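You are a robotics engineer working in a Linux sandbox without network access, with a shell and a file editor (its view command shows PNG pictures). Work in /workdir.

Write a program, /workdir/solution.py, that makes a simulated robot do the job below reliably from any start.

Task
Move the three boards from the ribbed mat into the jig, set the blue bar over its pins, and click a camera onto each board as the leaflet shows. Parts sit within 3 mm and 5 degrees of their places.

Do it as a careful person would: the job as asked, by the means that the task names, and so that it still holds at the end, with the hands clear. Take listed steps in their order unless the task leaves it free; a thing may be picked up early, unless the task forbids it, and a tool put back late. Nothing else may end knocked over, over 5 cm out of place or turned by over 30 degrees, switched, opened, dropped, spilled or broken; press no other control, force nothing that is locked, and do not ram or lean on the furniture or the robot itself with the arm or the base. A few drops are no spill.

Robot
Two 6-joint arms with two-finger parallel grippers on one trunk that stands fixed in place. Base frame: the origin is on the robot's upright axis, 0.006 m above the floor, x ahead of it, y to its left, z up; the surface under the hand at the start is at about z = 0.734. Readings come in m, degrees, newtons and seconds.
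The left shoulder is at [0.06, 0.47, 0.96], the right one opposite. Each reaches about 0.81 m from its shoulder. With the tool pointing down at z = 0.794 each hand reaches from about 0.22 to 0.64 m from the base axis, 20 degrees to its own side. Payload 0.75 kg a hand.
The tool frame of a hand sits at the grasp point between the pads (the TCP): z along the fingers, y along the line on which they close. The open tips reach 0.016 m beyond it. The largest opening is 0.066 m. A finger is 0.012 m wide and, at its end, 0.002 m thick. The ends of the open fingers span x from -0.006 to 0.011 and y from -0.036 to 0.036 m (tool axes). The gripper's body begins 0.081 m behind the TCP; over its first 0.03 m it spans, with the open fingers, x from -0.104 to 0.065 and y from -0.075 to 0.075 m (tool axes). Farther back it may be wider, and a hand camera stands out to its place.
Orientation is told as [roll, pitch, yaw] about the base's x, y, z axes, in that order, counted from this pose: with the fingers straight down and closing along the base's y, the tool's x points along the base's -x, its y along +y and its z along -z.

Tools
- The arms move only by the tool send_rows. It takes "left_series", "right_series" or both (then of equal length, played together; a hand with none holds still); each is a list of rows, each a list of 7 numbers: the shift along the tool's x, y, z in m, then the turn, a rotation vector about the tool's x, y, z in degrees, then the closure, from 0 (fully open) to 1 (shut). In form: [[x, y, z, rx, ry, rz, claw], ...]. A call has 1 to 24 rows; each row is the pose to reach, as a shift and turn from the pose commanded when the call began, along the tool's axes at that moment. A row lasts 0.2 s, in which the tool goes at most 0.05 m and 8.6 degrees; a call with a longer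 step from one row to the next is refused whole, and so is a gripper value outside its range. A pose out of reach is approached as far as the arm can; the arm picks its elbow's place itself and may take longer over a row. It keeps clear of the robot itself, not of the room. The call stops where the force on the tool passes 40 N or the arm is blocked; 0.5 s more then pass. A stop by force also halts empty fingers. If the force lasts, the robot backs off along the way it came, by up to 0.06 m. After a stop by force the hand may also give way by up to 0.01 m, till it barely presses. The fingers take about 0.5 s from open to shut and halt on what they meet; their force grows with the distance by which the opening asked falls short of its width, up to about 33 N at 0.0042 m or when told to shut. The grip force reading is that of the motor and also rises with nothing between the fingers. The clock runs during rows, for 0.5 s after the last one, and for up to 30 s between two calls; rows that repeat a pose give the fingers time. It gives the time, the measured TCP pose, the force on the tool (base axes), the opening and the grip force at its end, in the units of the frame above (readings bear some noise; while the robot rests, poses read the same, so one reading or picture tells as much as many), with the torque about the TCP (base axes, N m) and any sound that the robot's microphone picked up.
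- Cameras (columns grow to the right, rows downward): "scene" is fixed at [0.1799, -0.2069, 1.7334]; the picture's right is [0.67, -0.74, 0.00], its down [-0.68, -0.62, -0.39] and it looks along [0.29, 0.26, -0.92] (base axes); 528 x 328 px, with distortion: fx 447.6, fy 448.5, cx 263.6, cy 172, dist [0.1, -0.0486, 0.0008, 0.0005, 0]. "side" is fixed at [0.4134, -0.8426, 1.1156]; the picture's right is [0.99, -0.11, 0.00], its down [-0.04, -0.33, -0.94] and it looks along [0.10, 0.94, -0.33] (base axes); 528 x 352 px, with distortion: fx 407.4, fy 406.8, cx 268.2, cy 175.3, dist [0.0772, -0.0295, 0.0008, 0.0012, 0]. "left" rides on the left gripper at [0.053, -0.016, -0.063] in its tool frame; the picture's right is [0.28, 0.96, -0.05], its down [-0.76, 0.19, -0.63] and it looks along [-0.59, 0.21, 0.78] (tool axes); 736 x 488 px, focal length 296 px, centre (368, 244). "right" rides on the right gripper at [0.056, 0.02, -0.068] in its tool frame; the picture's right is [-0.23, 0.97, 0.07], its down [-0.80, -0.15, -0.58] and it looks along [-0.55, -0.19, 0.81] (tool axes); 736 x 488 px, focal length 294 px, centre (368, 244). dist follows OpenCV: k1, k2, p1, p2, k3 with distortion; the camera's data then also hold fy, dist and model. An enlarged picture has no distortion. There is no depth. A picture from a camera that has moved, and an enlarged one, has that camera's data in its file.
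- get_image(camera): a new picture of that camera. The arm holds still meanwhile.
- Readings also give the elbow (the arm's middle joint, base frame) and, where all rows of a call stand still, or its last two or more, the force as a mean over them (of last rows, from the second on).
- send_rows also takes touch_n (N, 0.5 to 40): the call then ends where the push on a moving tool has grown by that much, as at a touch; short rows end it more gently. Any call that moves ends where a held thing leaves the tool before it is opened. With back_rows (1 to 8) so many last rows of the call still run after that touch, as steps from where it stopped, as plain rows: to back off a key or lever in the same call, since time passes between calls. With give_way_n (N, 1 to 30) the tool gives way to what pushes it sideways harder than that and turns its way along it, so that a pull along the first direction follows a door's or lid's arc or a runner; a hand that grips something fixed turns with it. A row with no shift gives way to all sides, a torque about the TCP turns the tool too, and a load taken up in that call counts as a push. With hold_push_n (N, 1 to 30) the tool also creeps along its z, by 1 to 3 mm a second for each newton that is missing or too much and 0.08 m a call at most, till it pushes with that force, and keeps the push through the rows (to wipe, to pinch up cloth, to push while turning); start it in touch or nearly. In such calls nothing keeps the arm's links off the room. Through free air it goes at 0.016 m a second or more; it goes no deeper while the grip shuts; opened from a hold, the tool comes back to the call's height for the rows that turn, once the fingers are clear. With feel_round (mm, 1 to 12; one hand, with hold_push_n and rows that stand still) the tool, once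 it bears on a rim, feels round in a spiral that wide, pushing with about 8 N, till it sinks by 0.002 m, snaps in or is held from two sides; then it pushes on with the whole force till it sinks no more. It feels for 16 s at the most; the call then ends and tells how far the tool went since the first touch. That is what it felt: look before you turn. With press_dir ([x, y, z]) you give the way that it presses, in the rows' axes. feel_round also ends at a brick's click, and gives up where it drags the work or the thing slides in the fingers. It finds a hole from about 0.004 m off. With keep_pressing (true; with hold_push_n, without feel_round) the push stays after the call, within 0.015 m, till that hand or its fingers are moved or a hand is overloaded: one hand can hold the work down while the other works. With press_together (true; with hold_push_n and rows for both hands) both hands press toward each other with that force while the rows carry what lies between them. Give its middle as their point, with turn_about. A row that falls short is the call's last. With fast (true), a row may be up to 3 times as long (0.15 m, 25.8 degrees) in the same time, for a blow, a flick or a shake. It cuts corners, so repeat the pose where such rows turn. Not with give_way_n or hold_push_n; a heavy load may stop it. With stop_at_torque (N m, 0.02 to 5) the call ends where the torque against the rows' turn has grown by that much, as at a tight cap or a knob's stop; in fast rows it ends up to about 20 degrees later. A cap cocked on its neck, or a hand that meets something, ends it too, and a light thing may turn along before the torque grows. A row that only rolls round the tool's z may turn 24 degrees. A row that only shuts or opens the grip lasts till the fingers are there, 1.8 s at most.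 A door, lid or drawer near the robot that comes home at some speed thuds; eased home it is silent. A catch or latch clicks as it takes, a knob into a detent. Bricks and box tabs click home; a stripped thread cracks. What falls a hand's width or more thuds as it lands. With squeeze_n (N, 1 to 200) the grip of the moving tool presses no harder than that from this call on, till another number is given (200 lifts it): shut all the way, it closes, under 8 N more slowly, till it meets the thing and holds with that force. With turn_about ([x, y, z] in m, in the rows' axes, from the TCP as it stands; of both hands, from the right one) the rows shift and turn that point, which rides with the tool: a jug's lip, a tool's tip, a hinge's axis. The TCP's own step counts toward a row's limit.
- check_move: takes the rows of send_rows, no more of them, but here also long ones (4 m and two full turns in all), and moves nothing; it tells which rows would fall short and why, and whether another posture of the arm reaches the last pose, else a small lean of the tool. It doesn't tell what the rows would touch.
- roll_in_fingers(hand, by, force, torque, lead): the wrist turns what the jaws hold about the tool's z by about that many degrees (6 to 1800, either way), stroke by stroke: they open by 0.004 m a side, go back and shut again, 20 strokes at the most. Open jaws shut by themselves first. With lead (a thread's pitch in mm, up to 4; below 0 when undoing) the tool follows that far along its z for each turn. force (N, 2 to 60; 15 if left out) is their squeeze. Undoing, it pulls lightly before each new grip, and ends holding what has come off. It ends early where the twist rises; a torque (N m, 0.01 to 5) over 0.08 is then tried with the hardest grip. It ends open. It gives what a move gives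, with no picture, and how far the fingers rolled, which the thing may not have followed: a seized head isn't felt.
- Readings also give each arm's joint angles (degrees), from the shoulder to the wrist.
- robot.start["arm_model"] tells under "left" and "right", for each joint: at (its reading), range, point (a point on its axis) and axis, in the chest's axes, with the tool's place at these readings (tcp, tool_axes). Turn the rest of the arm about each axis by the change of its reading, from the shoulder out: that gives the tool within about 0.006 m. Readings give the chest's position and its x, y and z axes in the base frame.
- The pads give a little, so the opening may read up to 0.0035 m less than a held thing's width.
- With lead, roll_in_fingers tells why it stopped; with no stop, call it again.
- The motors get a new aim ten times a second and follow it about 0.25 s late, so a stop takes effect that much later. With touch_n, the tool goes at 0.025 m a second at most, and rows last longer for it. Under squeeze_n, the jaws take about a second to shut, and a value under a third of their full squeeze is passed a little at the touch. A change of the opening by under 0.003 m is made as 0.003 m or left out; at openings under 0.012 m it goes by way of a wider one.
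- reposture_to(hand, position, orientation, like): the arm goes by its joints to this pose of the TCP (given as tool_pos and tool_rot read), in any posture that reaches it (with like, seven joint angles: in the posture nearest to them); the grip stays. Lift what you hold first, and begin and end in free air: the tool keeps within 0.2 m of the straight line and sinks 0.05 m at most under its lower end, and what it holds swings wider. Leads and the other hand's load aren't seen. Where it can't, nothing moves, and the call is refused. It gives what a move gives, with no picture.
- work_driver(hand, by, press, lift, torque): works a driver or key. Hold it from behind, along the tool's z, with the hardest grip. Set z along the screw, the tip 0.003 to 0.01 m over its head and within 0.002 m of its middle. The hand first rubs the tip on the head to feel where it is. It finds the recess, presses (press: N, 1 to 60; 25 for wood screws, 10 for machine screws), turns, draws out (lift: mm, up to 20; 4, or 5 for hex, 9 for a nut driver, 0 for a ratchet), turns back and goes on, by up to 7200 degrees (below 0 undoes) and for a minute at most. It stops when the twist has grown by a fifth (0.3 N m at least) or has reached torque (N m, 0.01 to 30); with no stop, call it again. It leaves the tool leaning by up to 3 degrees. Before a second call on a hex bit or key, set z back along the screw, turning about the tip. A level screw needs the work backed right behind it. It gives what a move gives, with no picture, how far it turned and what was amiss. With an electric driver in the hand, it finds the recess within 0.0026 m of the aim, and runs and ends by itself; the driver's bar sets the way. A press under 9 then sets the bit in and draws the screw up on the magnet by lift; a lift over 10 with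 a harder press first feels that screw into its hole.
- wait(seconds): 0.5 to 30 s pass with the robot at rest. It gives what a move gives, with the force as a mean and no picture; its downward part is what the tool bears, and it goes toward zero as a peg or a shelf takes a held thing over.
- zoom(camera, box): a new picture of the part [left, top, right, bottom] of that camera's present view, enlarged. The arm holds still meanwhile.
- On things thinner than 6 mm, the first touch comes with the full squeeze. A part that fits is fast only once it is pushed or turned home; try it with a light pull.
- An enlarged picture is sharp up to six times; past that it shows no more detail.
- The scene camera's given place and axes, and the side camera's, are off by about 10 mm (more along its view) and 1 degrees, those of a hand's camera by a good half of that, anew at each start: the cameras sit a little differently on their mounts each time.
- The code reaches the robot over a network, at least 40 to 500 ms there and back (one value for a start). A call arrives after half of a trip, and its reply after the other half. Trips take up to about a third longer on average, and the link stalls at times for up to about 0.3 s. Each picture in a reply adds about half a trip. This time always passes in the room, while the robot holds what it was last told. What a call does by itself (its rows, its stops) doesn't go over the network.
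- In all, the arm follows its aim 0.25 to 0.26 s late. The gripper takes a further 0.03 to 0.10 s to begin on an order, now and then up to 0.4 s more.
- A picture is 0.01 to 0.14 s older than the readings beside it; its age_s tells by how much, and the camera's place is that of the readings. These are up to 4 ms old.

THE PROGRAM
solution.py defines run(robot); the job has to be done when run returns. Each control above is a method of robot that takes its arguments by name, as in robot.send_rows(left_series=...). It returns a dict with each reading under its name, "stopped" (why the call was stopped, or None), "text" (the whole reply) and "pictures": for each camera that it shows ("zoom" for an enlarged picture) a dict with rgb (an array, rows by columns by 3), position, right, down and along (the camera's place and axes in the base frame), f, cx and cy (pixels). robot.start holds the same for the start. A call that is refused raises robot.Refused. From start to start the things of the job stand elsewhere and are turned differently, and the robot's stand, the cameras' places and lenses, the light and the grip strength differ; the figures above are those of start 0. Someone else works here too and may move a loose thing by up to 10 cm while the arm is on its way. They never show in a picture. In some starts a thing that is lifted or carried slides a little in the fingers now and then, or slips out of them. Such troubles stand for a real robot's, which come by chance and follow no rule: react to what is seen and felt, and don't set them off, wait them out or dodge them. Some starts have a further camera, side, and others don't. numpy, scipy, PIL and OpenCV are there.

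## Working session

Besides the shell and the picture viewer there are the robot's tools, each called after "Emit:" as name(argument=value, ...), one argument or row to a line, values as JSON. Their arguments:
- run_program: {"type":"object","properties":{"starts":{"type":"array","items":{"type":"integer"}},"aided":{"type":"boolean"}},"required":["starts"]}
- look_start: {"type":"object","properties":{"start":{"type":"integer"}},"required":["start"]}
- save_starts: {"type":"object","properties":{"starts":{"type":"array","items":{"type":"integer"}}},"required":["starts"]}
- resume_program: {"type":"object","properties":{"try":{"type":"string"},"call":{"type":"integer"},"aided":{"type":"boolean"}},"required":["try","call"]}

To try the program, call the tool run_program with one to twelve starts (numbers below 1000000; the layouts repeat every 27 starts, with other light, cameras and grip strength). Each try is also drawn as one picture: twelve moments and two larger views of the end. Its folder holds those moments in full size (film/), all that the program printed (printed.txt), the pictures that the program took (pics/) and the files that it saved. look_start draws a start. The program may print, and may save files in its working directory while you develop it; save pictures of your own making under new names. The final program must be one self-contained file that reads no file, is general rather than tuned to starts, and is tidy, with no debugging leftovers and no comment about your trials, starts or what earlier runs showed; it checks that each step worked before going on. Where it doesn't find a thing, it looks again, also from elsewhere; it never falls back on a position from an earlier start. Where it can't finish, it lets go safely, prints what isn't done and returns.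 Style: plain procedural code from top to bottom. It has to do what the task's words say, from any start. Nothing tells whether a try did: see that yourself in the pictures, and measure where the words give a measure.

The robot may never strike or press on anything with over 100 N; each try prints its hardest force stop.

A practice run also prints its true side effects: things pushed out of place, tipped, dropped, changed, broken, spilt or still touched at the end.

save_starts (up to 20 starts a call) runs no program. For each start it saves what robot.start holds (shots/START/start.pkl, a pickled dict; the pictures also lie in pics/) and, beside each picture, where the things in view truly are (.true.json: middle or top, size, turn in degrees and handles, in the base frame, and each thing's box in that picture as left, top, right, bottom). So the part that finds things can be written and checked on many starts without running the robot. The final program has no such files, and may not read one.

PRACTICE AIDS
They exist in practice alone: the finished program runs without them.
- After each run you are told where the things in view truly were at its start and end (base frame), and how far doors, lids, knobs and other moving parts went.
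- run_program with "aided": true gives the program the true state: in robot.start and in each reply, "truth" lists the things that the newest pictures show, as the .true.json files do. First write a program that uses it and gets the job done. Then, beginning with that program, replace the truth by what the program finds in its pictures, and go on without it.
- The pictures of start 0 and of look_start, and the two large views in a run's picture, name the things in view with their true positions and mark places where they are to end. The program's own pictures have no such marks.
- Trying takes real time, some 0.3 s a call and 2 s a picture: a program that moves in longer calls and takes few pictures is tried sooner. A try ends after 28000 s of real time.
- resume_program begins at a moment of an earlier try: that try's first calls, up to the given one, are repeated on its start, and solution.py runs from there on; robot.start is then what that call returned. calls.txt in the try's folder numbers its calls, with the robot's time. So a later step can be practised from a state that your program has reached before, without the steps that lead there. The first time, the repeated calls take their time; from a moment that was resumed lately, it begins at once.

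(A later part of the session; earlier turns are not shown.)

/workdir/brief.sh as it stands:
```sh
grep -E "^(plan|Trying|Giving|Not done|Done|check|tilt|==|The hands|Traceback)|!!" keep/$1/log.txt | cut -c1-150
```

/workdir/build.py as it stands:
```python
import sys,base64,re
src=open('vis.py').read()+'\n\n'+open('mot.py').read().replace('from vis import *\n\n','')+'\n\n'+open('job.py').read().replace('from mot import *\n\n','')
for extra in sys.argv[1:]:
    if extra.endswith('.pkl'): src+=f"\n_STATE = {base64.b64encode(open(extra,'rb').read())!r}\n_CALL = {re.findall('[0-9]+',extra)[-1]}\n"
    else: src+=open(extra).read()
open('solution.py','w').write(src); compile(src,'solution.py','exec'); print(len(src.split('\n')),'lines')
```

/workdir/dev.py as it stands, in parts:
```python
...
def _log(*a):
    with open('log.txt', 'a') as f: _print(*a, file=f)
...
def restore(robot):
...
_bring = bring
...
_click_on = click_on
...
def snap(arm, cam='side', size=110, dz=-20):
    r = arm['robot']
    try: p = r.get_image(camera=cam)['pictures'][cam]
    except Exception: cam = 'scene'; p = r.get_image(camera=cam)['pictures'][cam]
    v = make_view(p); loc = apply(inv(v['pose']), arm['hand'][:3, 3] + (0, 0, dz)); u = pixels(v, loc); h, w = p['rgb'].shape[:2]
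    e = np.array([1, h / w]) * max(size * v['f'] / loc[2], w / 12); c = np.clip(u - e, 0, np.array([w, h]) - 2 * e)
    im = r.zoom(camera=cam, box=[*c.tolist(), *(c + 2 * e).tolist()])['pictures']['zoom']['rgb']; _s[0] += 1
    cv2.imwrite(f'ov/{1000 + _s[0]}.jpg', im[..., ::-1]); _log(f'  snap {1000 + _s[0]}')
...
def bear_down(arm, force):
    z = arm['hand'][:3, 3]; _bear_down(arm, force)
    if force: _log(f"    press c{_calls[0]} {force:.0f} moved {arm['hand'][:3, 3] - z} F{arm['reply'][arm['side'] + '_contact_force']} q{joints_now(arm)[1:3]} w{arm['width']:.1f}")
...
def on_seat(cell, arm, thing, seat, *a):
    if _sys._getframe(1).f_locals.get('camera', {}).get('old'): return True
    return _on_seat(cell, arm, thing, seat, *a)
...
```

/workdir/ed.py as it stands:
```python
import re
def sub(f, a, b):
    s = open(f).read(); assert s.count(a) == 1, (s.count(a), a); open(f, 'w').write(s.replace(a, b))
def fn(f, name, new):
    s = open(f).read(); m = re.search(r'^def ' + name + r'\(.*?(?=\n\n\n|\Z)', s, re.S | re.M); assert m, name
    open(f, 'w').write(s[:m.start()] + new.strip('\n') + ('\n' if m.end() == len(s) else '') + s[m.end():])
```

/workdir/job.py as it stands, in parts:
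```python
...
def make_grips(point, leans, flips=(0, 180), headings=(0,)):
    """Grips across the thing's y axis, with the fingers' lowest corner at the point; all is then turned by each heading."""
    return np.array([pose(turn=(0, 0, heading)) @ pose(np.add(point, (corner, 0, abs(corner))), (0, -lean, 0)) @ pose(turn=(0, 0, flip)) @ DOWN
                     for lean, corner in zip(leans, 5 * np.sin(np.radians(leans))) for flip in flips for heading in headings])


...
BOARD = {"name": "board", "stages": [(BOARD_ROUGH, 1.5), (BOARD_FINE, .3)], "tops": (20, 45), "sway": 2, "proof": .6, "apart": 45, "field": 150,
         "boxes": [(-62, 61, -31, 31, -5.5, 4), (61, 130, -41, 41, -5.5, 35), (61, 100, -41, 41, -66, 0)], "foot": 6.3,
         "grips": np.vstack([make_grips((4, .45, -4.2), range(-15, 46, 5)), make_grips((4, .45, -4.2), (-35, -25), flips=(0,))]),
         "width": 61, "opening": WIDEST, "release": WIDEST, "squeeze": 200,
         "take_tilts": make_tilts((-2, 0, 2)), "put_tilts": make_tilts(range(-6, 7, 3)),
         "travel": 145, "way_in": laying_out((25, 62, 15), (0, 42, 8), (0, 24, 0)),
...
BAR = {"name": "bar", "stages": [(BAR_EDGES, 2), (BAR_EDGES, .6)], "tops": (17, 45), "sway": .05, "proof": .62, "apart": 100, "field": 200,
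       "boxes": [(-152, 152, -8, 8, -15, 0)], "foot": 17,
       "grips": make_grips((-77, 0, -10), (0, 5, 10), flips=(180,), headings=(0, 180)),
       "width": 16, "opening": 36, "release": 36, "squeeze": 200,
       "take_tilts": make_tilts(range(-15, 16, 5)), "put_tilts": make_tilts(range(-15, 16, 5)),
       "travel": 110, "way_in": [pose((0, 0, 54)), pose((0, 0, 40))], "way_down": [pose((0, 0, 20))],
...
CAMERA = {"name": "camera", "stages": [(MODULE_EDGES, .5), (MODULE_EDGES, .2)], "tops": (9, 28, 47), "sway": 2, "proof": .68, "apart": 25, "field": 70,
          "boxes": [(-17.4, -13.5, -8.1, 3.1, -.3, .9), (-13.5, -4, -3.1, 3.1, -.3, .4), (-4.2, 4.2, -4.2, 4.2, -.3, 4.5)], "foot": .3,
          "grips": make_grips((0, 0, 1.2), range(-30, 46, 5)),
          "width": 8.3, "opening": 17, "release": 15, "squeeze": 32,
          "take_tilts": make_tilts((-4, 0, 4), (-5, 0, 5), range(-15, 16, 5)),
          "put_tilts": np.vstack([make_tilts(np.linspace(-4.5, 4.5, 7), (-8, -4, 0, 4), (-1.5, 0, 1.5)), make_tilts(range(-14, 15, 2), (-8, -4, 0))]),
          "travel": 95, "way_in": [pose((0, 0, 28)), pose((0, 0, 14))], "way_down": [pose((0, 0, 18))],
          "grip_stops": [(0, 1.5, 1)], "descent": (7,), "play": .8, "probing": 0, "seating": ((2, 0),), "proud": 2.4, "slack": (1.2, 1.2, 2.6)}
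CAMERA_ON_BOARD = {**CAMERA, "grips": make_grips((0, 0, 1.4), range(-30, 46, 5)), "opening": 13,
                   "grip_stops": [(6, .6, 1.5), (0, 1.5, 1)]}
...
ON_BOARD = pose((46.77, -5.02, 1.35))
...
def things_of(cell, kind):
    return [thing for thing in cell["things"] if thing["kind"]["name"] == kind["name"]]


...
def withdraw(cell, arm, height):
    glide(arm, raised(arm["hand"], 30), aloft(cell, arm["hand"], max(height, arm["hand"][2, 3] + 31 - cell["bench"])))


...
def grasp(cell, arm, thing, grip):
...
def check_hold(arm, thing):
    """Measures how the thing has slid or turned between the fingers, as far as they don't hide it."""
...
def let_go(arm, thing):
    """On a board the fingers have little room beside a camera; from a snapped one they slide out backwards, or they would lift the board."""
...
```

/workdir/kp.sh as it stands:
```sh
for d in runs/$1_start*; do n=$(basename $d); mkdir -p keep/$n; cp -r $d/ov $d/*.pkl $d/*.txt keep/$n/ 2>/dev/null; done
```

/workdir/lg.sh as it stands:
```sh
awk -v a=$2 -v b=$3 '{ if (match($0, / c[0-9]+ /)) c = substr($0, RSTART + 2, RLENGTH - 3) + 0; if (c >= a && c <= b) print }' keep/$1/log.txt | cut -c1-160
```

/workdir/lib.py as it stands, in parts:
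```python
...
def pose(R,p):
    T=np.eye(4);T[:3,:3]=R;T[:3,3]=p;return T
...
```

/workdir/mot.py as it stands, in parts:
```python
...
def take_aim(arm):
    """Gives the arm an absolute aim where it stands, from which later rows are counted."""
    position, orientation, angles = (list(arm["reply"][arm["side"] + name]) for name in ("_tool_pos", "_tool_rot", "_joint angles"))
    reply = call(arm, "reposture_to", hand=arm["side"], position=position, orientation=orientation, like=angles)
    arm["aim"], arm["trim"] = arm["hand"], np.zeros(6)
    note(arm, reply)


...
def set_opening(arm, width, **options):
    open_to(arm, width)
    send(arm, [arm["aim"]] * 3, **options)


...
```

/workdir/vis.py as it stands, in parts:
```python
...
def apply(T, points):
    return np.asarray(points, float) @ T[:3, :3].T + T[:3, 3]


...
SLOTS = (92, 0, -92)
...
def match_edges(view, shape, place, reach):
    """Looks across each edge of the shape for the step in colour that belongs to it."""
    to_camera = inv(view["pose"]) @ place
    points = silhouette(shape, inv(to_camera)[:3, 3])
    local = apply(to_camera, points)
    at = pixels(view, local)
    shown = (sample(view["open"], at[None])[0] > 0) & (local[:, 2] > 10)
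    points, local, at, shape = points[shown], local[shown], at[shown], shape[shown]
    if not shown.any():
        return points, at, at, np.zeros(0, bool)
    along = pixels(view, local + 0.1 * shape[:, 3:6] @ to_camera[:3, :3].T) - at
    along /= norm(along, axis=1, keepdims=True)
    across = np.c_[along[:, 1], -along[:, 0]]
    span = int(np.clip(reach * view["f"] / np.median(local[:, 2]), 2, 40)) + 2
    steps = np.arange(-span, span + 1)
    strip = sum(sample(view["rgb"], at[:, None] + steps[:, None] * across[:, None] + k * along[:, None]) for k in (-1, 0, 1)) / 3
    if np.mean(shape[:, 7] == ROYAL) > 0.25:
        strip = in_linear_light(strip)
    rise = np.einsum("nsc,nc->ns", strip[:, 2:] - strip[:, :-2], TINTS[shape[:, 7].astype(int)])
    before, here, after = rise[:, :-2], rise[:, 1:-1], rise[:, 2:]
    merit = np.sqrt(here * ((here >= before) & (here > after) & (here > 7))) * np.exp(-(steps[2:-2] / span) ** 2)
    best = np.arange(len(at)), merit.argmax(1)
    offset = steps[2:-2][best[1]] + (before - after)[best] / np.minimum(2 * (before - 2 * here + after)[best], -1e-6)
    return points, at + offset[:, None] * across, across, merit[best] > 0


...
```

```bash
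cd /workdir && sh kp.sh 089; sh brief.sh 089_start150 | sed -n '/camera/,$p' | cut -c1-110; for s in 134 108 143 159 150; do echo $s; grep -E "loosen|  out |snap|pop" keep/089_start$s/log.txt | cut -c1-110; done
```

```text
== state 252 camera cpu 59
plan camera [ 464.4 -253.5  764.3] cost 6.3 right lean -10 normal ('spot', [400.0, -45.0, 747.0], -30)
plan camera [ 505.9 -205.4  759.8] cost 6.7 right lean 10 flip ('spot', [380.0, -75.0, 747.0], -40)
plan camera [ 450. -207.  761.] cost 6.5 right lean 15 flip ('spot', [380.0, -75.0, 747.0], -40)
plan camera [ 515.1 -252.7  764.2] cost 6.3 right lean -10 normal ('spot', [400.0, -45.0, 747.0], -30)
plan camera [401.3 -45.1 748. ] cost 2.3 left lean 35 flip 
== state 290 click_on cpu 102
tilt [0. 0. 0.] gripforce 30.4 corner [-2.2 -0.1 -0.1]
    !! 315 ['heard: snap'] None
check board [-0.8  0.  -0.1] [-0.   0.2  0.3]
check camera [-0.  -0.1 -0.8] [-0.3  0.8 -0.9]
== state 325 camera cpu 111
plan camera [ 464.4 -253.5  764.3] cost 34.0 right lean 45 flip 
plan camera [ 505.9 -205.4  759.8] cost 37.8 right lean 10 flip ('spot', [380.0, -240.0, 747.0], -100)
plan camera [ 450. -207.  761.] cost 37.7 right lean 15 flip ('spot', [380.0, -240.0, 747.0], -100)
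== state 343 click_on cpu 132
tilt [10. -8. -0.] gripforce 30.0 corner [-0.5 -0.   0.8]
Trying again, as the camera is not seen on its seat
plan camera [611.7   4.4 772.6] cost 40.0 right lean 45 flip 
== state 401 click_on cpu 142
tilt [ 4.6 -3.9  1.5] gripforce 29.9 corner [-0.8  0.1  2.3]
    !! 417 ['heard: snap'] None
check board [ 0.5 -0.3 -0.2] [ 0.1 -0.2 -1. ]
check camera [-0.2 -0.2  0.7] [ 0.1 -0.9  3.5]
== state 427 camera cpu 154
plan camera [ 505.9 -205.4  759.8] cost 7.3 right lean 10 flip ('spot', [380.0, -165.0, 747.0], -90)
plan camera [ 450. -207.  761.] cost 4.1 right lean 30 flip 
== state 441 click_on cpu 165
tilt [ 2. -4.  0.] gripforce 30.0 corner [-1.1 -0.1  1.5]
    !! 458 ['heard: snap'] None
check board [ 0.  -0.2  0.3] [-0.  -0.3  0.4]
check camera [0.  0.  0.2] [-0.2  0.1 -0.5]
Done.
134
    out c74 moved [ 2.9 -0.2 32.2] F[0.7, -0.1, -1.6] w66.0 g0.0
    out c103 moved [ 0.8 -0.2 30.1] F[0.4, 0.2, -2.5] w66.0 g0.1
    out c150 moved [-0.5  0.1 30.6] F[4.6, 5.1, -1.6] w66.0 g0.0
    out c179 moved [ 1.4 -0.9 31. ] F[0.1, -0.2, -1.3] w66.0 g0.1
    out c224 moved [ 1.9  2.8 34.4] F[0.9, 1.1, -1.6] w66.0 g0.2
    out c276 moved [ 2.  -1.7 34.6] F[1.6, -0.3, -1.4] w36.3 g0.0
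    out c310 moved [ 0.3  2.3 31.1] F[1.3, 1.2, -2.6] w15.2 g0.1
    !! 342 ['heard: snap'] None
    loosen c344 moved [0.4 0.8 0. ] F[0.6, -0.6, 0.1] w11.2 g0.1
    out c345 moved [-7.6  0.2 -1.1] F[5.8, -5.4, -1.2] w11.2 g0.1
    out c346 moved [ 0.3  0.  28.7] F[0.0, 0.3, -1.8] w11.2 g0.0
    !! 393 ['heard: snap'] None
    loosen c395 moved [-1.8  1.  -0.7] F[1.1, 1.4, 4.9] w10.9 g0.2
    out c396 moved [-5.8 -2.1  0.3] F[4.1, 4.6, -0.6] w11.2 g0.0
    out c397 moved [ 0.  -1.7 28.5] F[2.6, 2.8, -2.3] w11.2 g0.1
    !! 445 ['heard: snap'] None
    loosen c447 moved [-0.2  1.   0.3] F[2.0, 2.6, 7.2] w11.2 g0.0
    out c448 moved [-8.2 -1.8 -0.7] F[2.7, 1.6, 0.3] w11.2 g0.1
    out c449 moved [-0.2  0.3 27.9] F[-0.2, 0.4, -1.6] w11.2 g0.1
108
    out c46 moved [ 0.4 -0.8 30.6] F[0.1, 0.5, -1.5] w66.0 g0.0
    out c94 moved [ 1.3 -0.7 32.7] F[0.6, 0.9, -2.2] w66.0 g0.0
    out c125 moved [ 1.2 -1.1 31.5] F[0.5, 0.3, -1.8] w66.0 g0.1
    out c175 moved [ 0.7  1.2 32.1] F[1.0, 0.5, -1.8] w66.0 g0.1
    out c206 moved [ 1.1 -0.6 30.8] F[0.6, -0.5, -1.1] w66.0 g0.1
    out c250 moved [ 0.3  1.2 32.4] F[-0.4, 1.0, -2.1] w66.0 g0.1
    out c297 moved [ 1.4  1.6 33.5] F[0.5, 0.1, -2.1] w36.2 g0.1
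    !! 342 ['heard: snap'] None
    loosen c344 moved [-1.1  0.2 -0.9] F[1.4, 0.6, 8.1] w11.3 g0.2
    out c345 moved [-6.6 -1.8  0.8] F[3.7, 3.7, 0.0] w11.3 g0.1
    out c346 moved [-1.3 -0.7 27.2] F[3.3, 4.7, -2.1] w11.3 g0.1
    !! 390 ['heard: snap'] None
    loosen c392 moved [-1.7  1.2 -0.1] F[-3.2, -2.1, 0.5] w11.3 g0.0
    out c393 moved [-6.2 -3.2 -1. ] F[3.8, 3.2, -1.4] w11.3 g0.1
    out c394 moved [ 1.2 -0.5 31.3] F[-0.4, 0.0, -1.3] w11.3 g0.0
    !! 435 ['heard: snap'] None
    loosen c437 moved [-0.2  1.7  0.2] F[3.1, 1.9, 0.1] w11.3 g0.0
    out c438 moved [-7.9 -3.1 -0.2] F[1.7, 0.7, -0.3] w11.3 g0.1
    out c439 moved [ 1.6 -0.4 30.5] F[1.0, 0.0, -0.9] w11.3 g0.1
143
    out c65 moved [ 0.5  1.8 32.2] F[2.0, 0.9, -1.7] w66.0 g0.0
    out c87 moved [ 4.1 -1.8 39.3] F[0.1, 0.2, -3.3] w66.0 g0.0
    out c115 moved [ 0.8 -1.6 31.4] F[-0.3, 0.5, -1.2] w66.0 g0.1
    out c163 moved [ 1.3  0.  33.3] F[1.0, -0.1, -1.9] w66.0 g0.0
    out c186 moved [ 4.6 -3.5 40.9] F[0.5, -0.3, -1.2] w66.0 g0.1
    out c217 moved [-0.1 -0.8 30.9] F[-0.4, -0.1, -2.5] w66.0 g0.1
    out c236 moved [ 5.3  3.8 43.3] F[0.3, 0.3, -2.1] w66.0 g0.1
    out c280 moved [ 0.8  0.1 32.5] F[1.1, 0.4, -2.3] w66.0 g0.1
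    out c326 moved [ 0.3  0.5 30.7] F[0.6, 0.4, -2.5] w35.5 g0.1
    !! 369 ['heard: snap'] None
    loosen c373 moved [1.  0.8 0.5] F[-0.7, 0.0, 3.6] w11.7 g1.3
    out c374 moved [-9.1 -3.  -1.4] F[5.9, 3.9, -0.6] w11.2 g0.0
    out c375 moved [-0.1 -1.3 28.3] F[0.0, 1.0, -2.3] w11.2 g0.0
    loosen c416 moved [1.7 0.6 1.4] F[1.2, 2.2, -2.0] w4.1 g0.0
    out c417 moved [ 5.3  2.5 45.6] F[0.0, 0.4, -2.0] w4.1 g0.0
    loosen c479 moved [-1.4  1.4  0.1] F[0.8, 0.9, 0.3] w11.4 g0.1
    out c480 moved [ 0.9 -0.1 30.5] F[-0.2, 1.3, -1.9] w11.4 g0.1
    loosen c531 moved [-1.3  1.8 -0.1] F[1.4, 1.6, 0.7] w11.6 g0.0
    out c532 moved [-0.2 -1.7 29.6] F[-0.2, 0.1, -2.1] w11.4 g0.1
    !! 554 ['heard: snap'] None
    loosen c617 moved [0.  1.3 0.1] F[-0.8, -0.1, -1.1] w11.4 g0.0
    out c618 moved [ 1.3 -0.5 29.4] F[-0.3, 0.1, -2.0] w11.4 g0.1
    !! 637 ['heard: snap'] None
159
    out c73 moved [ 0.8  0.1 31.3] F[0.0, -1.5, -2.3] w66.0 g0.1
    out c136 moved [-1.3  2.8 26.3] F[0.6, 0.4, -0.9] w66.0 g0.0
    out c165 moved [ 0.7 -1.7 30.8] F[0.5, -0.6, -2.7] w66.0 g0.0
    out c219 moved [ 1.7  0.4 32.2] F[0.0, -0.3, -2.0] w66.0 g0.0
    out c251 moved [ 2.2 -2.4 32.3] F[1.0, -0.5, -2.8] w66.0 g0.2
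    out c296 moved [ 2.3  1.9 34.2] F[1.6, 0.6, -2.1] w66.0 g0.0
    out c356 moved [ 1.8  2.1 33.3] F[-0.4, -0.4, -1.6] w36.3 g0.0
    out c389 moved [-0.1 -0.5 31.3] F[0.0, -0.2, -1.9] w15.3 g0.0
    loosen c424 moved [ 0.2 -0.4 -0.5] F[3.4, -3.0, -0.7] w11.1 g0.0
    out c425 moved [-0.5  1.1 26.7] F[4.1, -4.6, -3.1] w11.1 g0.1
    !! 450 ['heard: snap'] None
    !! 497 ['heard: snap'] None
    loosen c499 moved [-1.5  0.3  0.3] F[-1.3, -0.1, 0.2] w11.1 g0.0
    out c500 moved [-6.4 -1.6 -1.3] F[5.6, 3.7, -0.6] w11.4 g0.2
    out c501 moved [-1.5 -1.8 27.4] F[3.8, 4.6, -1.8] w11.1 g0.0
    !! 539 ['heard: snap'] None
    loosen c543 moved [ 1.8 -1.5  0.4] F[1.4, 0.4, 0.8] w11.4 g0.5
    out c544 moved [-10.1   0.8  -2.3] F[5.7, 3.0, -1.4] w11.1 g0.0
    out c545 moved [ 1.   0.9 30.6] F[0.1, 0.7, -0.9] w11.1 g0.1
150
    out c71 moved [ 0.4 -0.3 30.5] F[1.0, -0.9, -1.7] w65.9 g0.1
    out c115 moved [ 1.9 -1.7 34.7] F[4.0, -4.8, -1.8] w65.9 g0.0
    out c144 moved [ 1.  -0.8 29.1] F[-0.6, 0.1, -2.6] w65.9 g0.0
    out c190 moved [ 0.6 -0.2 31.9] F[0.2, 1.8, -2.4] w65.9 g0.1
    out c241 moved [ 1.4 -1.2 33.1] F[0.5, 0.1, -1.4] w36.5 g0.0
    out c275 moved [ 0.5  0.4 30.8] F[0.1, -0.2, -0.8] w15.4 g0.1
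    !! 315 ['heard: snap'] None
    loosen c317 moved [ 0.4  1.5 -0.4] F[-2.2, 1.9, 7.3] w11.6 g0.4
    out c318 moved [-6.6  0.3  0.4] F[4.7, -3.9, -0.1] w11.3 g0.0
    out c319 moved [ 0.3 -1.  29.5] F[0.4, 0.5, -1.9] w11.3 g0.1
    loosen c363 moved [-3.   3.1 -0.3] F[1.1, 0.3, -0.5] w11.3 g0.1
    out c364 moved [-0.6 -2.1 26.8] F[4.0, 5.1, -2.1] w11.3 g0.1
    !! 417 ['heard: snap'] None
    loosen c419 moved [-2.8  1.6 -2.4] F[-0.8, 0.0, 7.6] w11.3 g0.1
    out c420 moved [-4.1 -3.6  1.8] F[4.6, 5.4, -0.9] w11.3 g0.0
    out c421 moved [-0.7 -1.6 27.1] F[3.2, 3.5, -3.2] w11.3 g0.0
    !! 458 ['heard: snap'] None
    loosen c463 moved [-1.4  2.  -1.7] F[1.4, 1.3, 2.8] w11.1 g0.1
    out c464 moved [-7.5 -1.1  0.3] F[4.4, 4.4, -0.9] w11.3 g0.1
    out c465 moved [ 0.9  0.7 30.6] F[1.7, 1.1, -2.2] w11.3 g0.1
```

```bash
cd /workdir && sh lg.sh 089_start150 355 426 | grep -v "#.* jig\|#.*camera check_hold" | cut -c1-125
```

```text
    nudge c355 [ 3.   2.1 -6.4] miss [0.1 0.6 1.4] spare [2.7] F[-0.3, -0.9, 1.7] w7.3
hover camera [0.4 0.5 8. ] [ 11.7 -10.   -0.3]
    nudge c358 [-0.2 -0.8 -3.6] miss [0.1 0.9 2.1] spare [2.8] F[-0.1, 0.4, 0.5] w7.3
    nudge c359 [-0.1 -0.9 -2.1] miss [-0.2  0.8  1.4] spare [2.8] F[1.0, 1.1, 1.6] w7.3
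    nudge c360 [ 0.2 -0.8 -1.4] miss [ 0.  -0.   0.2] spare [2.4] F[-1.7, -1.1, 3.9] w7.3
    nudge c361 [-0.   0.  -3.7] miss [0.5 0.4 2.5] spare [1.5] F[-3.3, -4.0, 6.7] w7.3
    loosen c363 moved [-3.   3.1 -0.3] F[1.1, 0.3, -0.5] w11.3 g0.1
    out c364 moved [-0.6 -2.1 26.8] F[4.0, 5.1, -2.1] w11.3 g0.1
  #140 c366 camera on_seat r16 q0.35 d[  8.5 -12.6   3.8] [0.1 0.4 1. ]
Trying again, as the camera is not seen on its seat
  #141 c373 camera discover r2.5 q1.00 d[-0.2 -0.   0.1] [-0.3  0.1 -0.2]
plan camera [611.7   4.4 772.6] cost 40.0 right lean 45 flip 
  #142 c376 camera approach r32 q1.00 d[-0.9 -7.1  0.1] [-0.7  0.1 -0.6]
  #143 c378 camera approach r8 q1.00 d[0.2 1.  0.1] [-0.9 -0.5 -0.3]
  #144 c380 camera approach r4 q1.00 d[0.3 1.2 0.4] [-0.1 -0.2 -0.1]
    nudge c381 [ 0.4  0.4 -5.1] miss [0.6 1.5 2.3] spare [13.9] F[0.5, 0.2, 1.6] w13.2
    nudge c382 [-0.6 -1.5 -2.3] miss [-0.1 -1.9 -3. ] spare [13.5] F[-2.0, -3.0, 1.8] w13.2
    nudge c384 [0.1 1.9 3. ] miss [-0.3  0.6 -0. ] spare [13.9] F[2.7, 2.1, -1.7] w13.2
  #145 c385 camera approach r2 q0.97 d[0.1 0.1 0.1] [-0.4 -0.3 -0.2]
    nudge c387 [ 0.4 -0.7 -4. ] miss [0.3 1.3 2.7] spare [13.6] F[0.8, 1.0, 1.5] w13.2
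    nudge c388 [-0.3 -1.3 -2.7] miss [ 0.6 -0.3  0.9] spare [13.2] F[0.7, 0.4, 0.1] w13.2
    nudge c389 [-0.6  0.3 -0.9] miss [-1.3 -1.  -3.9] spare [12.7] F[-2.4, -1.7, 1.5] w13.2
    nudge c391 [1.3 1.  3.9] miss [-1.1 -1.  -3.8] spare [12.6] F[-0.3, 1.3, -1.8] w13.2
    nudge c392 [1.1 1.  3.8] miss [0.8 0.3 1.5] spare [13.2] F[2.8, 3.6, -2.5] w13.2
  #146 c393 camera grasp r3 q0.97 d[ 0.2  0.  -0.2] [ 0.1 -0.1 -0.1]
    nudge c395 [-0.5 -0.3 -7.7] miss [0.5 0.9 2.4] spare [12.1] F[0.9, 0.7, 1.0] w13.2
    nudge c396 [-0.5 -0.9 -2.4] miss [0.3 0.4 1.7] spare [12.] F[-1.9, -2.0, 2.5] w13.2
    nudge c397 [-0.3 -0.4 -1.7] miss [0.3 0.4 1.7] spare [12.] F[-1.9, -1.7, 2.9] w13.2
    nudge c398 [-0.3 -0.4 -1.7] miss [0.3 0.4 1.7] spare [12.] F[-1.3, -0.8, 3.8] w13.2
  #147 c399 camera grasp r3 q0.88 d[0.2 0.3 0.4] [-0.  -0.  -0.1]
== state 401 click_on cpu 142
bring_over camera [0.  2.5 1.4] [ 2.2  0.6 20.6]
bring_over camera [-2.   0.7  5.5] [ 4.1 -3.5  2.1]
tilt [ 4.6 -3.9  1.5] gripforce 29.9 corner [-0.8  0.1  2.3]
    nudge c407 [ 2.  -0.7  1.5] miss [-0.6 -1.  -2.9] spare [0.7] F[-0.1, -1.3, 0.9] w7.3
    nudge c409 [0.6 1.  2.9] miss [-0.5 -0.3 -1.3] spare [1.4] F[3.3, 3.8, -2.6] w7.3
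hover camera [-0.3 -0.3  5.8] [ 4.8 -3.7  2. ]
    nudge c413 [ 0.2  0.3 -6.3] miss [ 0.9 -0.4  3.1] spare [0.3] F[-1.5, -1.8, 4.0] w7.3
    press c414 2 moved [-0.3 -0.1 -1.2] F[2.6, 2.8, 5.9] q[80.9 31.1] w7.3
press_home camera [ 0.2 -0.4  1.3] [ 4.7 -3.5  2.5]
    !! 417 ['heard: snap'] None
    press c417 8 moved [-0.2  0.1 -0.9] F[5.7, 6.4, 8.5] q[80.8 31.6] w7.3
    press c418 2 moved [-0.1  0.2  0. ] F[1.8, 2.5, 4.8] q[81.  31.4] w7.3
    loosen c419 moved [-2.8  1.6 -2.4] F[-0.8, 0.0, 7.6] w11.3 g0.1
    out c420 moved [-4.1 -3.6  1.8] F[4.6, 5.4, -0.9] w11.3 g0.0
    out c421 moved [-0.7 -1.6 27.1] F[3.2, 3.5, -3.2] w11.3 g0.0
  #157 c423 board on_seat r16 q0.92 d[ 0.6 -1.1  0.2] [-0.  -0.1 -1.1]
check board [ 0.5 -0.3 -0.2] [ 0.1 -0.2 -1. ]
  #159 c426 camera on_seat r16 q1.00 d[ 0.4 -0.7 -0. ] [ 0.  -0.   3.2]
```

```bash
cd /workdir && grep -E "^tilt|^press_home camera|press c|^click_on|^check camera|snap|pop|^plan camera.*cost [0-9]\.. " keep/089_start143/log.txt | sed -n '/plan camera/,$p' | cut -c1-110
```

```text
plan camera [ 570.6 -469.5  752.2] cost 2.4 right lean 25 flip 
plan camera [ 562.7 -420.6  752.4] cost 3.9 right lean 20 flip 
plan camera [ 623.4 -460.6  750.7] cost 2.2 right lean 25 flip 
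plan camera [ 611.2 -413.1  751.2] cost 3.4 right lean 25 flip 
tilt [0. 0. 0.] gripforce 22.3 corner [-4.1  0.   0.6]
    !! 369 ['heard: snap'] None
    press c369 2 moved [-0.2  0.  -1.3] F[3.4, 4.1, 8.1] q[72.1 35.8] w7.3
press_home camera [ 0.  -0.1  0.5] [ 0.1 -0.   0.1]
    press c372 2 moved [0. 0. 0.] F[-0.3, 0.3, 8.2] q[72.1 35.8] w7.3
check camera [-0.1 -0.3  0.8] [ 0.1 -0.7 -0.4]
plan camera [ 570.6 -469.5  752.2] cost 2.6 right lean 25 flip 
plan camera [ 562.7 -420.6  752.4] cost 3.9 right lean 20 flip 
plan camera [ 611.2 -413.1  751.2] cost 3.6 right lean 25 flip 
tilt [0. 0. 0.] gripforce 22.2 corner [-1.8  0.   3. ]
plan camera [ 590.8 -178.8  763. ] cost 1.4 right lean 25 flip 
tilt [0. 0. 0.] gripforce 21.7 corner [-2.9  0.   2.2]
    press c455 2 moved [ 0.  -0.1 -0.2] F[-0.2, 0.2, 4.3] q[60.3 59.6] w7.5
press_home camera [0.6 0.6 1.6] [ 0.2 -0.3  0.2]
    press c458 8 moved [-0.5 -0.7 -0.6] F[1.0, -0.2, 11.0] q[60.2 59.8] w7.5
    press c459 13 moved [-0.4 -0.  -3.3] F[4.2, 2.3, 14.4] q[60.6 59.8] w7.5
    press c460 18 moved [ 0.1 -0.  -0.1] F[2.2, 1.8, 19.3] q[60.6 59.8] w7.5
click_on camera [0.4 0.3 9.5] [1.1 3.8 0.5]
check camera [0.2 1.2 2.1] [-0.3 -0.3  3.8]
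plan camera [ 591.1 -177.8  763.5] cost 1.6 right lean 25 flip 
tilt [0. 0. 0.] gripforce 22.1 corner [-3.3  0.   1.6]
    press c514 2 moved [ 0.1 -0.2 -0.3] F[1.3, 1.7, 6.7] q[60.5 59.4] w7.3
press_home camera [0.6 0.4 1.6] [-0.  -0.2  0.1]
    press c517 8 moved [-0.2 -0.5 -0.8] F[1.9, 1.2, 11.8] q[60.5 59.5] w7.3
    press c518 13 moved [-0.8 -0.1 -2.4] F[2.4, 1.6, 13.9] q[60.6 59.8] w7.5
    press c519 18 moved [ 0.1 -0.  -0.3] F[2.2, 0.6, 21.6] q[60.6 59.8] w7.5
click_on camera [-1.4 -0.5  6.4] [ 0.5  4.2 -0.4]
check camera [-0.1  0.7  1.4] [-0.   0.1  0.8]
    press c552 5 moved [ 0.1 -0.4 -0.3] F[1.2, 1.4, 6.2] q[59.6 68.3] w0.0
    press c553 10 moved [ 0.  -0.1 -0.6] F[1.8, 0.1, 12.2] q[59.7 68.4] w0.0
    !! 554 ['heard: snap'] None
    press c554 15 moved [-0.2  0.2 -0.6] F[1.5, 0.3, 17.0] q[59.7 68.5] w0.0
check camera [0.1 0.3 0. ] [-0.1  0.   0.9]
plan camera [ 562.7 -420.6  752.4] cost 3.7 right lean 20 flip 
plan camera [ 611.2 -413.1  751.2] cost 3.5 right lean 25 flip 
tilt [ 0.  0. -0.] gripforce 22.0 corner [-3.4  0.1  0.9]
    press c596 2 moved [-0.2  0.1 -0.1] F[-1.8, -1.1, 6.9] q[54.5 70.9] w7.3
press_home camera [0.4 0.1 1.3] [ 0.3  0.6 -0.1]
    press c599 8 moved [-0.3 -0.1 -1. ] F[1.6, 0.7, 10.5] q[54.5 71.2] w7.3
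    press c600 13 moved [-0.4 -0.1 -1.8] F[0.8, 0.2, 16.1] q[54.7 71.3] w7.5
    press c601 18 moved [ 0.1  0.  -0.2] F[1.2, 0.3, 21.8] q[54.7 71.3] w7.5
click_on camera [ 2.2  0.6 10.9] [0.8 4.3 0.4]
check camera [0.3 0.3 1.4] [-0.1  0.1 -0. ]
    press c635 5 moved [-0.3 -0.3 -0.5] F[0.8, -1.0, 8.8] q[56.9 73.7] w0.0
    press c636 10 moved [ 0.1 -0.  -0.2] F[1.4, 1.3, 10.9] q[57.  73.6] w0.0
    !! 637 ['heard: snap'] None
    press c637 15 moved [ 0.4  0.2 -0.9] F[0.8, -0.2, 17.2] q[57.2 73.6] w0.0
check camera [-0.  0.  0.] [ 0.2  0.1 -0.4]
```

```bash
cd /workdir && head -5 runs/088_start116/calls.txt; wc -l runs/088_start116/calls.txt; sed -n 393,398p runs/089_start134/calls.txt; grep -h "^press_home camera" keep/089*/log.txt | awk '{print $NF}' | tr '\n' ' '; echo; grep -h "^check camera" keep/089*/log.txt | awk '{print $NF}' | tr '\n' ' '
printf 'def run(robot):\n    pass\n' > solution.py
```

```text
1 1.0 s reposture_to
2 2.4 s wait
3 2.8 s get_image
4 3.5 s get_image
5 4.8 s reposture_to
28 runs/088_start116/calls.txt
393 836.4 s send_rows
394 838.6 s send_rows
395 839.5 s send_rows
396 841.5 s send_rows
397 843.9 s send_rows
398 845.5 s send_rows
1.9] -0.1] -0.4] -0.1] 1.4] -0.1] 0.1] 0.2] 0.1] -0.1] -0.2] 2.5] -0.6] 0.2] ] 
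2.5] ] ] -0.4] 1.4] 0.4] -0.4] 3.8] 0.8] 0.9] ] -0.4] -0.9] 3.5] -0.5] 2.4] 0.6] 0.5] ] 
```

Emit:
resume_program(
  try="084_start134",
  call=9999,
)

```text
refused: call: 1 to 532 in that try
```

```bash
cd /workdir && ls keep | tail -6 && grep -n '"slack": (1.2\|(-1.5, 0, 1.5)' job.py | cut -c1-60 && grep -E "^== state|^tilt|^plan camera.*[0-9] (flip|normal) $" keep/089_start134/log.txt | tail -18; grep -E "^press_home camera|^check camera" keep/089_start134/log.txt keep/089_start108/log.txt
```

```text
089_start108
089_start134
089_start143
089_start150
089_start159
tilt
47:          "put_tilts": np.vstack([make_tilts(np.linspace(
49:          "grip_stops": [(0, 1.5, 1)], "descent": (7,), "
tilt [0. 0. 0.] gripforce 32.8 corner [ 1.9  0.5 -4.8]
== state 227 bar cpu 47
== state 244 set_in cpu 49
tilt [0. 0. 0.] gripforce 33.4 corner [-81.    0.   -9.3]
== state 287 camera cpu 64
plan camera [392.8 -72.5 739.6] cost 2.1 left lean 30 flip 
== state 327 click_on cpu 108
tilt [0. 0. 0.] gripforce 32.7 corner [-1.1 -0.   2.8]
== state 352 camera cpu 113
plan camera [ 501.  -328.8  755.6] cost 20.3 right lean 45 flip 
plan camera [ 534.  -264.9  750.4] cost 19.4 right lean 45 flip 
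== state 368 click_on cpu 134
tilt [ 4.6 -3.9  1.5] gripforce 33.0 corner [-1.   0.1 -0.4]
== state 403 camera cpu 145
plan camera [ 501.  -328.8  755.6] cost 5.5 right lean 25 flip 
plan camera [ 550.5 -310.3  751.9] cost 5.8 right lean 25 flip 
== state 418 click_on cpu 165
tilt [-0. -4. -0.] gripforce 33.4 corner [ 3.1 -0.1 -1.1]
keep/089_start134/log.txt:press_home camera [ 0.   0.4 -0.8] [ 0.5 -0.1 -0.1]
keep/089_start134/log.txt:check camera [-0.1 -0.1 -0.5] [-0.2  0.3 -0.4]
keep/089_start134/log.txt:press_home camera [0.3 0.2 2.3] [ 5.  -4.6  1.4]
keep/089_start134/log.txt:check camera [-0.1 -0.5 -0. ] [-0.   0.1  1.4]
keep/089_start134/log.txt:press_home camera [0.7 0.4 1.9] [ 0.5 -4.8 -0.1]
keep/089_start134/log.txt:check camera [-0.   0.2 -0.4] [-0.   0.6  0.4]
keep/089_start108/log.txt:press_home camera [0.1 0.7 1.6] [ 2.1 -5.1  1.9]
keep/089_start108/log.txt:check camera [-0.   0.2 -0. ] [-0.2  0.5  2.5]
keep/089_start108/log.txt:press_home camera [ 0.1 -0.3  1.8] [ 0.7 -4.2 -0.1]
keep/089_start108/log.txt:check camera [-0.2 -0.   0.6] [-0.3 -0.4 -0. ]
keep/089_start108/log.txt:press_home camera [ 0.4 -0.4  1.1] [-0.1 -4.  -0.4]
keep/089_start108/log.txt:check camera [ 0.  -0.   0.5] [0.  0.1 0. ]
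```

```bash
cd /workdir && python - <<'E'
from ed import *
sub('job.py','(-1.5, 0, 1.5)','(-1, 0, 1)')
sub('job.py','"slack": (1.2, 1.2, 2.6)','"slack": (1.2, 1.2, 1.9)')
E
cat > x_rel.py <<'E'


def _run(robot):
    cell = restore(robot)
    camera = [t for t in cell['things'] if 'grip' in t][0]; arm = cell['arms'][camera['side']]
    k = len([t for t in things_of(cell, CAMERA) if 'seat' in t])
    board = [b for b in things_of(cell, BOARD) if abs(b['seat'][1, 3] - SLOTS[k]) < 10][0]; bar = things_of(cell, BAR)[0]
    board["kind"] = {**BOARD, "covers": [(inv(board["seat"]) @ bar["seat"], BAR["boxes"][0])]}
    seat = board['seat'] @ ON_BOARD
    _click_on(cell, arm, camera, seat)
    rng = np.random.default_rng(1)
    for n in range(24):
        ok = on_seat(cell, arm, board, board['seat'])
        _log('RESULT', ok)
        if not ok:
            snap(arm); _bring(cell, BOARD, [board['seat']], [board])
        if not on_seat(cell, arm, camera, seat): _log('CAMERA OFF'); break
        lean, x, y, roll = rng.choice([15, 25, 35, 45]), rng.uniform(-3, 3), rng.uniform(-.7, .7), rng.uniform(-3, 3)
        camera['kind'] = CAMERA_ON_BOARD
        try:
            arm['heard'] = 'snap'
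            grasp(cell, arm, camera, pose(turn=(roll, 0, 0)) @ make_grips((x, 0, 0), [lean], flips=(180,))[0])
            set_opening(arm, 0, squeeze_n=32)
            bear_down(arm, 13); bear_down(arm, 18); check_hold(arm, camera)
            _log('CASE', n, 'lean', lean, f'roll {roll:.1f}', 'corner', min((apply(camera['grip'], (x, 0, 0)) for x in (-5, 5)), key=lambda p: p[2]))
            let_go(arm, camera)
        except Mishap as m:
            _log('MISHAP', m)
            if 'grip' in camera: let_go(arm, camera)
            withdraw(cell, arm, 95); take_aim(arm)
E
python build.py dev.py keep/089_start134/state418.pkl x_rel.py
```

```text
1554 lines
```

Emit:
resume_program(
  try="089_start134",
  call=418,
)

```text
start 134: the program ran to its end; ended at 1548 s after 392 calls; force stops 19, the hardest at 52 N; side effects: none; picture: runs/090_start134/film.png
truly, at the start (base frame, m): terminal board middle [0.376, 0.375, 0.76], turned 92.0 degrees; terminal board middle [0.395, 0.284, 0.76], turned 99.0 degrees; terminal board middle [0.419, 0.162, 0.76], turned 111.0 degrees; hold-down bar middle [0.406, -0.052, 0.749], turned -87.0 degrees; scanner camera module middle [0.478, -0.277, 0.758], turned -85.0 degrees; scanner camera module middle [0.497, -0.324, 0.758], turned -74.0 degrees; scanner camera module middle [0.531, -0.26, 0.758], turned -81.0 degrees; scanner camera module middle [0.546, -0.307, 0.758], turned -72.0 degrees; third receipt printer middle [0.329, 0.128, 0.765], turned to -12.8 degrees (shut 0.0, open 40.0); second receipt printer middle [0.3, 0.27, 0.765], turned to -12.9 degrees (shut 0.0, open 40.0); module rest middle [0.514, -0.291, 0.748], turned -71.0 degrees; ribbed foam mat middle [0.422, 0.278,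 0.747], turned -81.0 degrees; first receipt printer middle [0.28, 0.373, 0.765], turned to -12.8 degrees (shut 0.0, open 40.0)
truly, at the end (base frame, m): terminal board middle [0.544, 0.085, 0.764], turned -86.0 degrees; terminal board middle [0.557, -0.088, 0.781], turned -75.0 degrees; terminal board middle [0.55, -0.006, 0.764], turned -86.0 degrees; hold-down bar middle [0.493, -0.01, 0.774], turned -90.0 degrees; scanner camera module middle [0.584, 0.081, 0.768], turned -86.0 degrees; scanner camera module middle [0.594, -0.085, 0.797], turned -74.0 degrees; scanner camera module middle [0.591, -0.01, 0.768], turned -84.0 degrees; scanner camera module middle [0.546, -0.307, 0.758], turned -72.0 degrees; module rest middle [0.514, -0.291, 0.748], turned -71.0 degrees; carton of coin cells middle [0.823, -0.323, 0.768], turned -84.0 degrees; carton of aerial films middle [0.824, -0.327, 0.823], turned -89.0 degrees; carton of sim holders middle [0.824, -0.331, 0.878], turned -94.0 degrees; carton of flex cables middle [0.893, -0.494, 0.768], turned -85.0 degrees; second receipt printer middle [0.646, -0.072, 0.788], turned to -59.9 degrees (shut 0.0, open 40.0); ribbed foam mat middle [0.423, 0.278, 0.747], turned -81.0 degrees; third receipt printer middle [0.644, 0.004, 0.776], turned to -0.0 degrees (shut 0.0, open 40.0)
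truly, parts that move: third receipt printer turns from 0 (shut) to 40 (open) degrees: -12.8 at the start, -85 to 3.4 on the way, -0 at the end; second receipt printer turns from 0 (shut) to 40 (open) degrees: -12.9 at the start, -85 to 0.3 on the way, -59.9 at the end; first receipt printer turns from 0 (shut) to 40 (open) degrees: -12.8 at the start, -85 to -0 on the way, -0 at the end
c575 the right row 15 (right hand): the held thing left the tool
c602 the right row 9 (right hand): the force on the tool passed its limit at 42 N (the readings are from 
c603 the right row 10 (right hand): the force on the tool passed its limit at 40 N (the readings are from
c625 the right row 8 (right hand): the force on the tool passed its limit at 45 N (the readings are from 
c626 the right row 10 (right hand): the force on the tool passed its limit at 51 N (the readings are from
c650 the right row 8 (right hand): the force on the tool passed its limit at 40 N (the readings are from 
c651 the right row 9 (right hand): the force on the tool passed its limit at 52 N (the readings are from 
c672 the right row 9 (right hand): the force on the tool passed its limit at 42 N (the readings are from 
c673 the right row 10 (right hand): the force on the tool passed its limit at 43 N (the readings are from
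c694 the right row 10 (right hand): the force on the tool passed its limit at 41 N (the readings are from
c695 the right row 10 (right hand): the force on the tool passed its limit at 43 N (the readings are from
c717 the right row 10 (right hand): the force on the tool passed its limit at 44 N (the readings are from
c718 the right row 10 (right hand): the force on the tool passed its limit at 40 N (the readings are from
c739 the right row 11 (right hand): the force on the tool passed its limit at 42 N (the readings are from
c740 the right row 9 (right hand): the force on the tool passed its limit at 52 N (the readings are from 
c766 the right row 11 (right hand): the force on the tool passed its limit at 41 N (the readings are from
c767 the right row 10 (right hand): the force on the tool passed its limit at 48 N (the readings are from
c788 the right row 10 (right hand): the force on the tool passed its limit at 40 N (the readings are from
c789 the right row 11 (right hand): the force on the tool passed its limit at 44 N (the readings are from
c810 the right row 10 (right hand): the force on the tool passed its limit at 47 N (the readings are from
ne 1539, in _run
    snap(arm); _bring(cell, BOARD, [board['seat']], [board])
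               ~~~~~~^^^^^^^^^^^^^^^^^^^^^^^^^^^^^^^^^^^^^^^
  File "solution.py", line 1292, in bring
    raise Mishap(f"no {kind['name']} could be put in its place")
<run_path>.Mishap: no board could be put in its place

real 403 cpu 48
```

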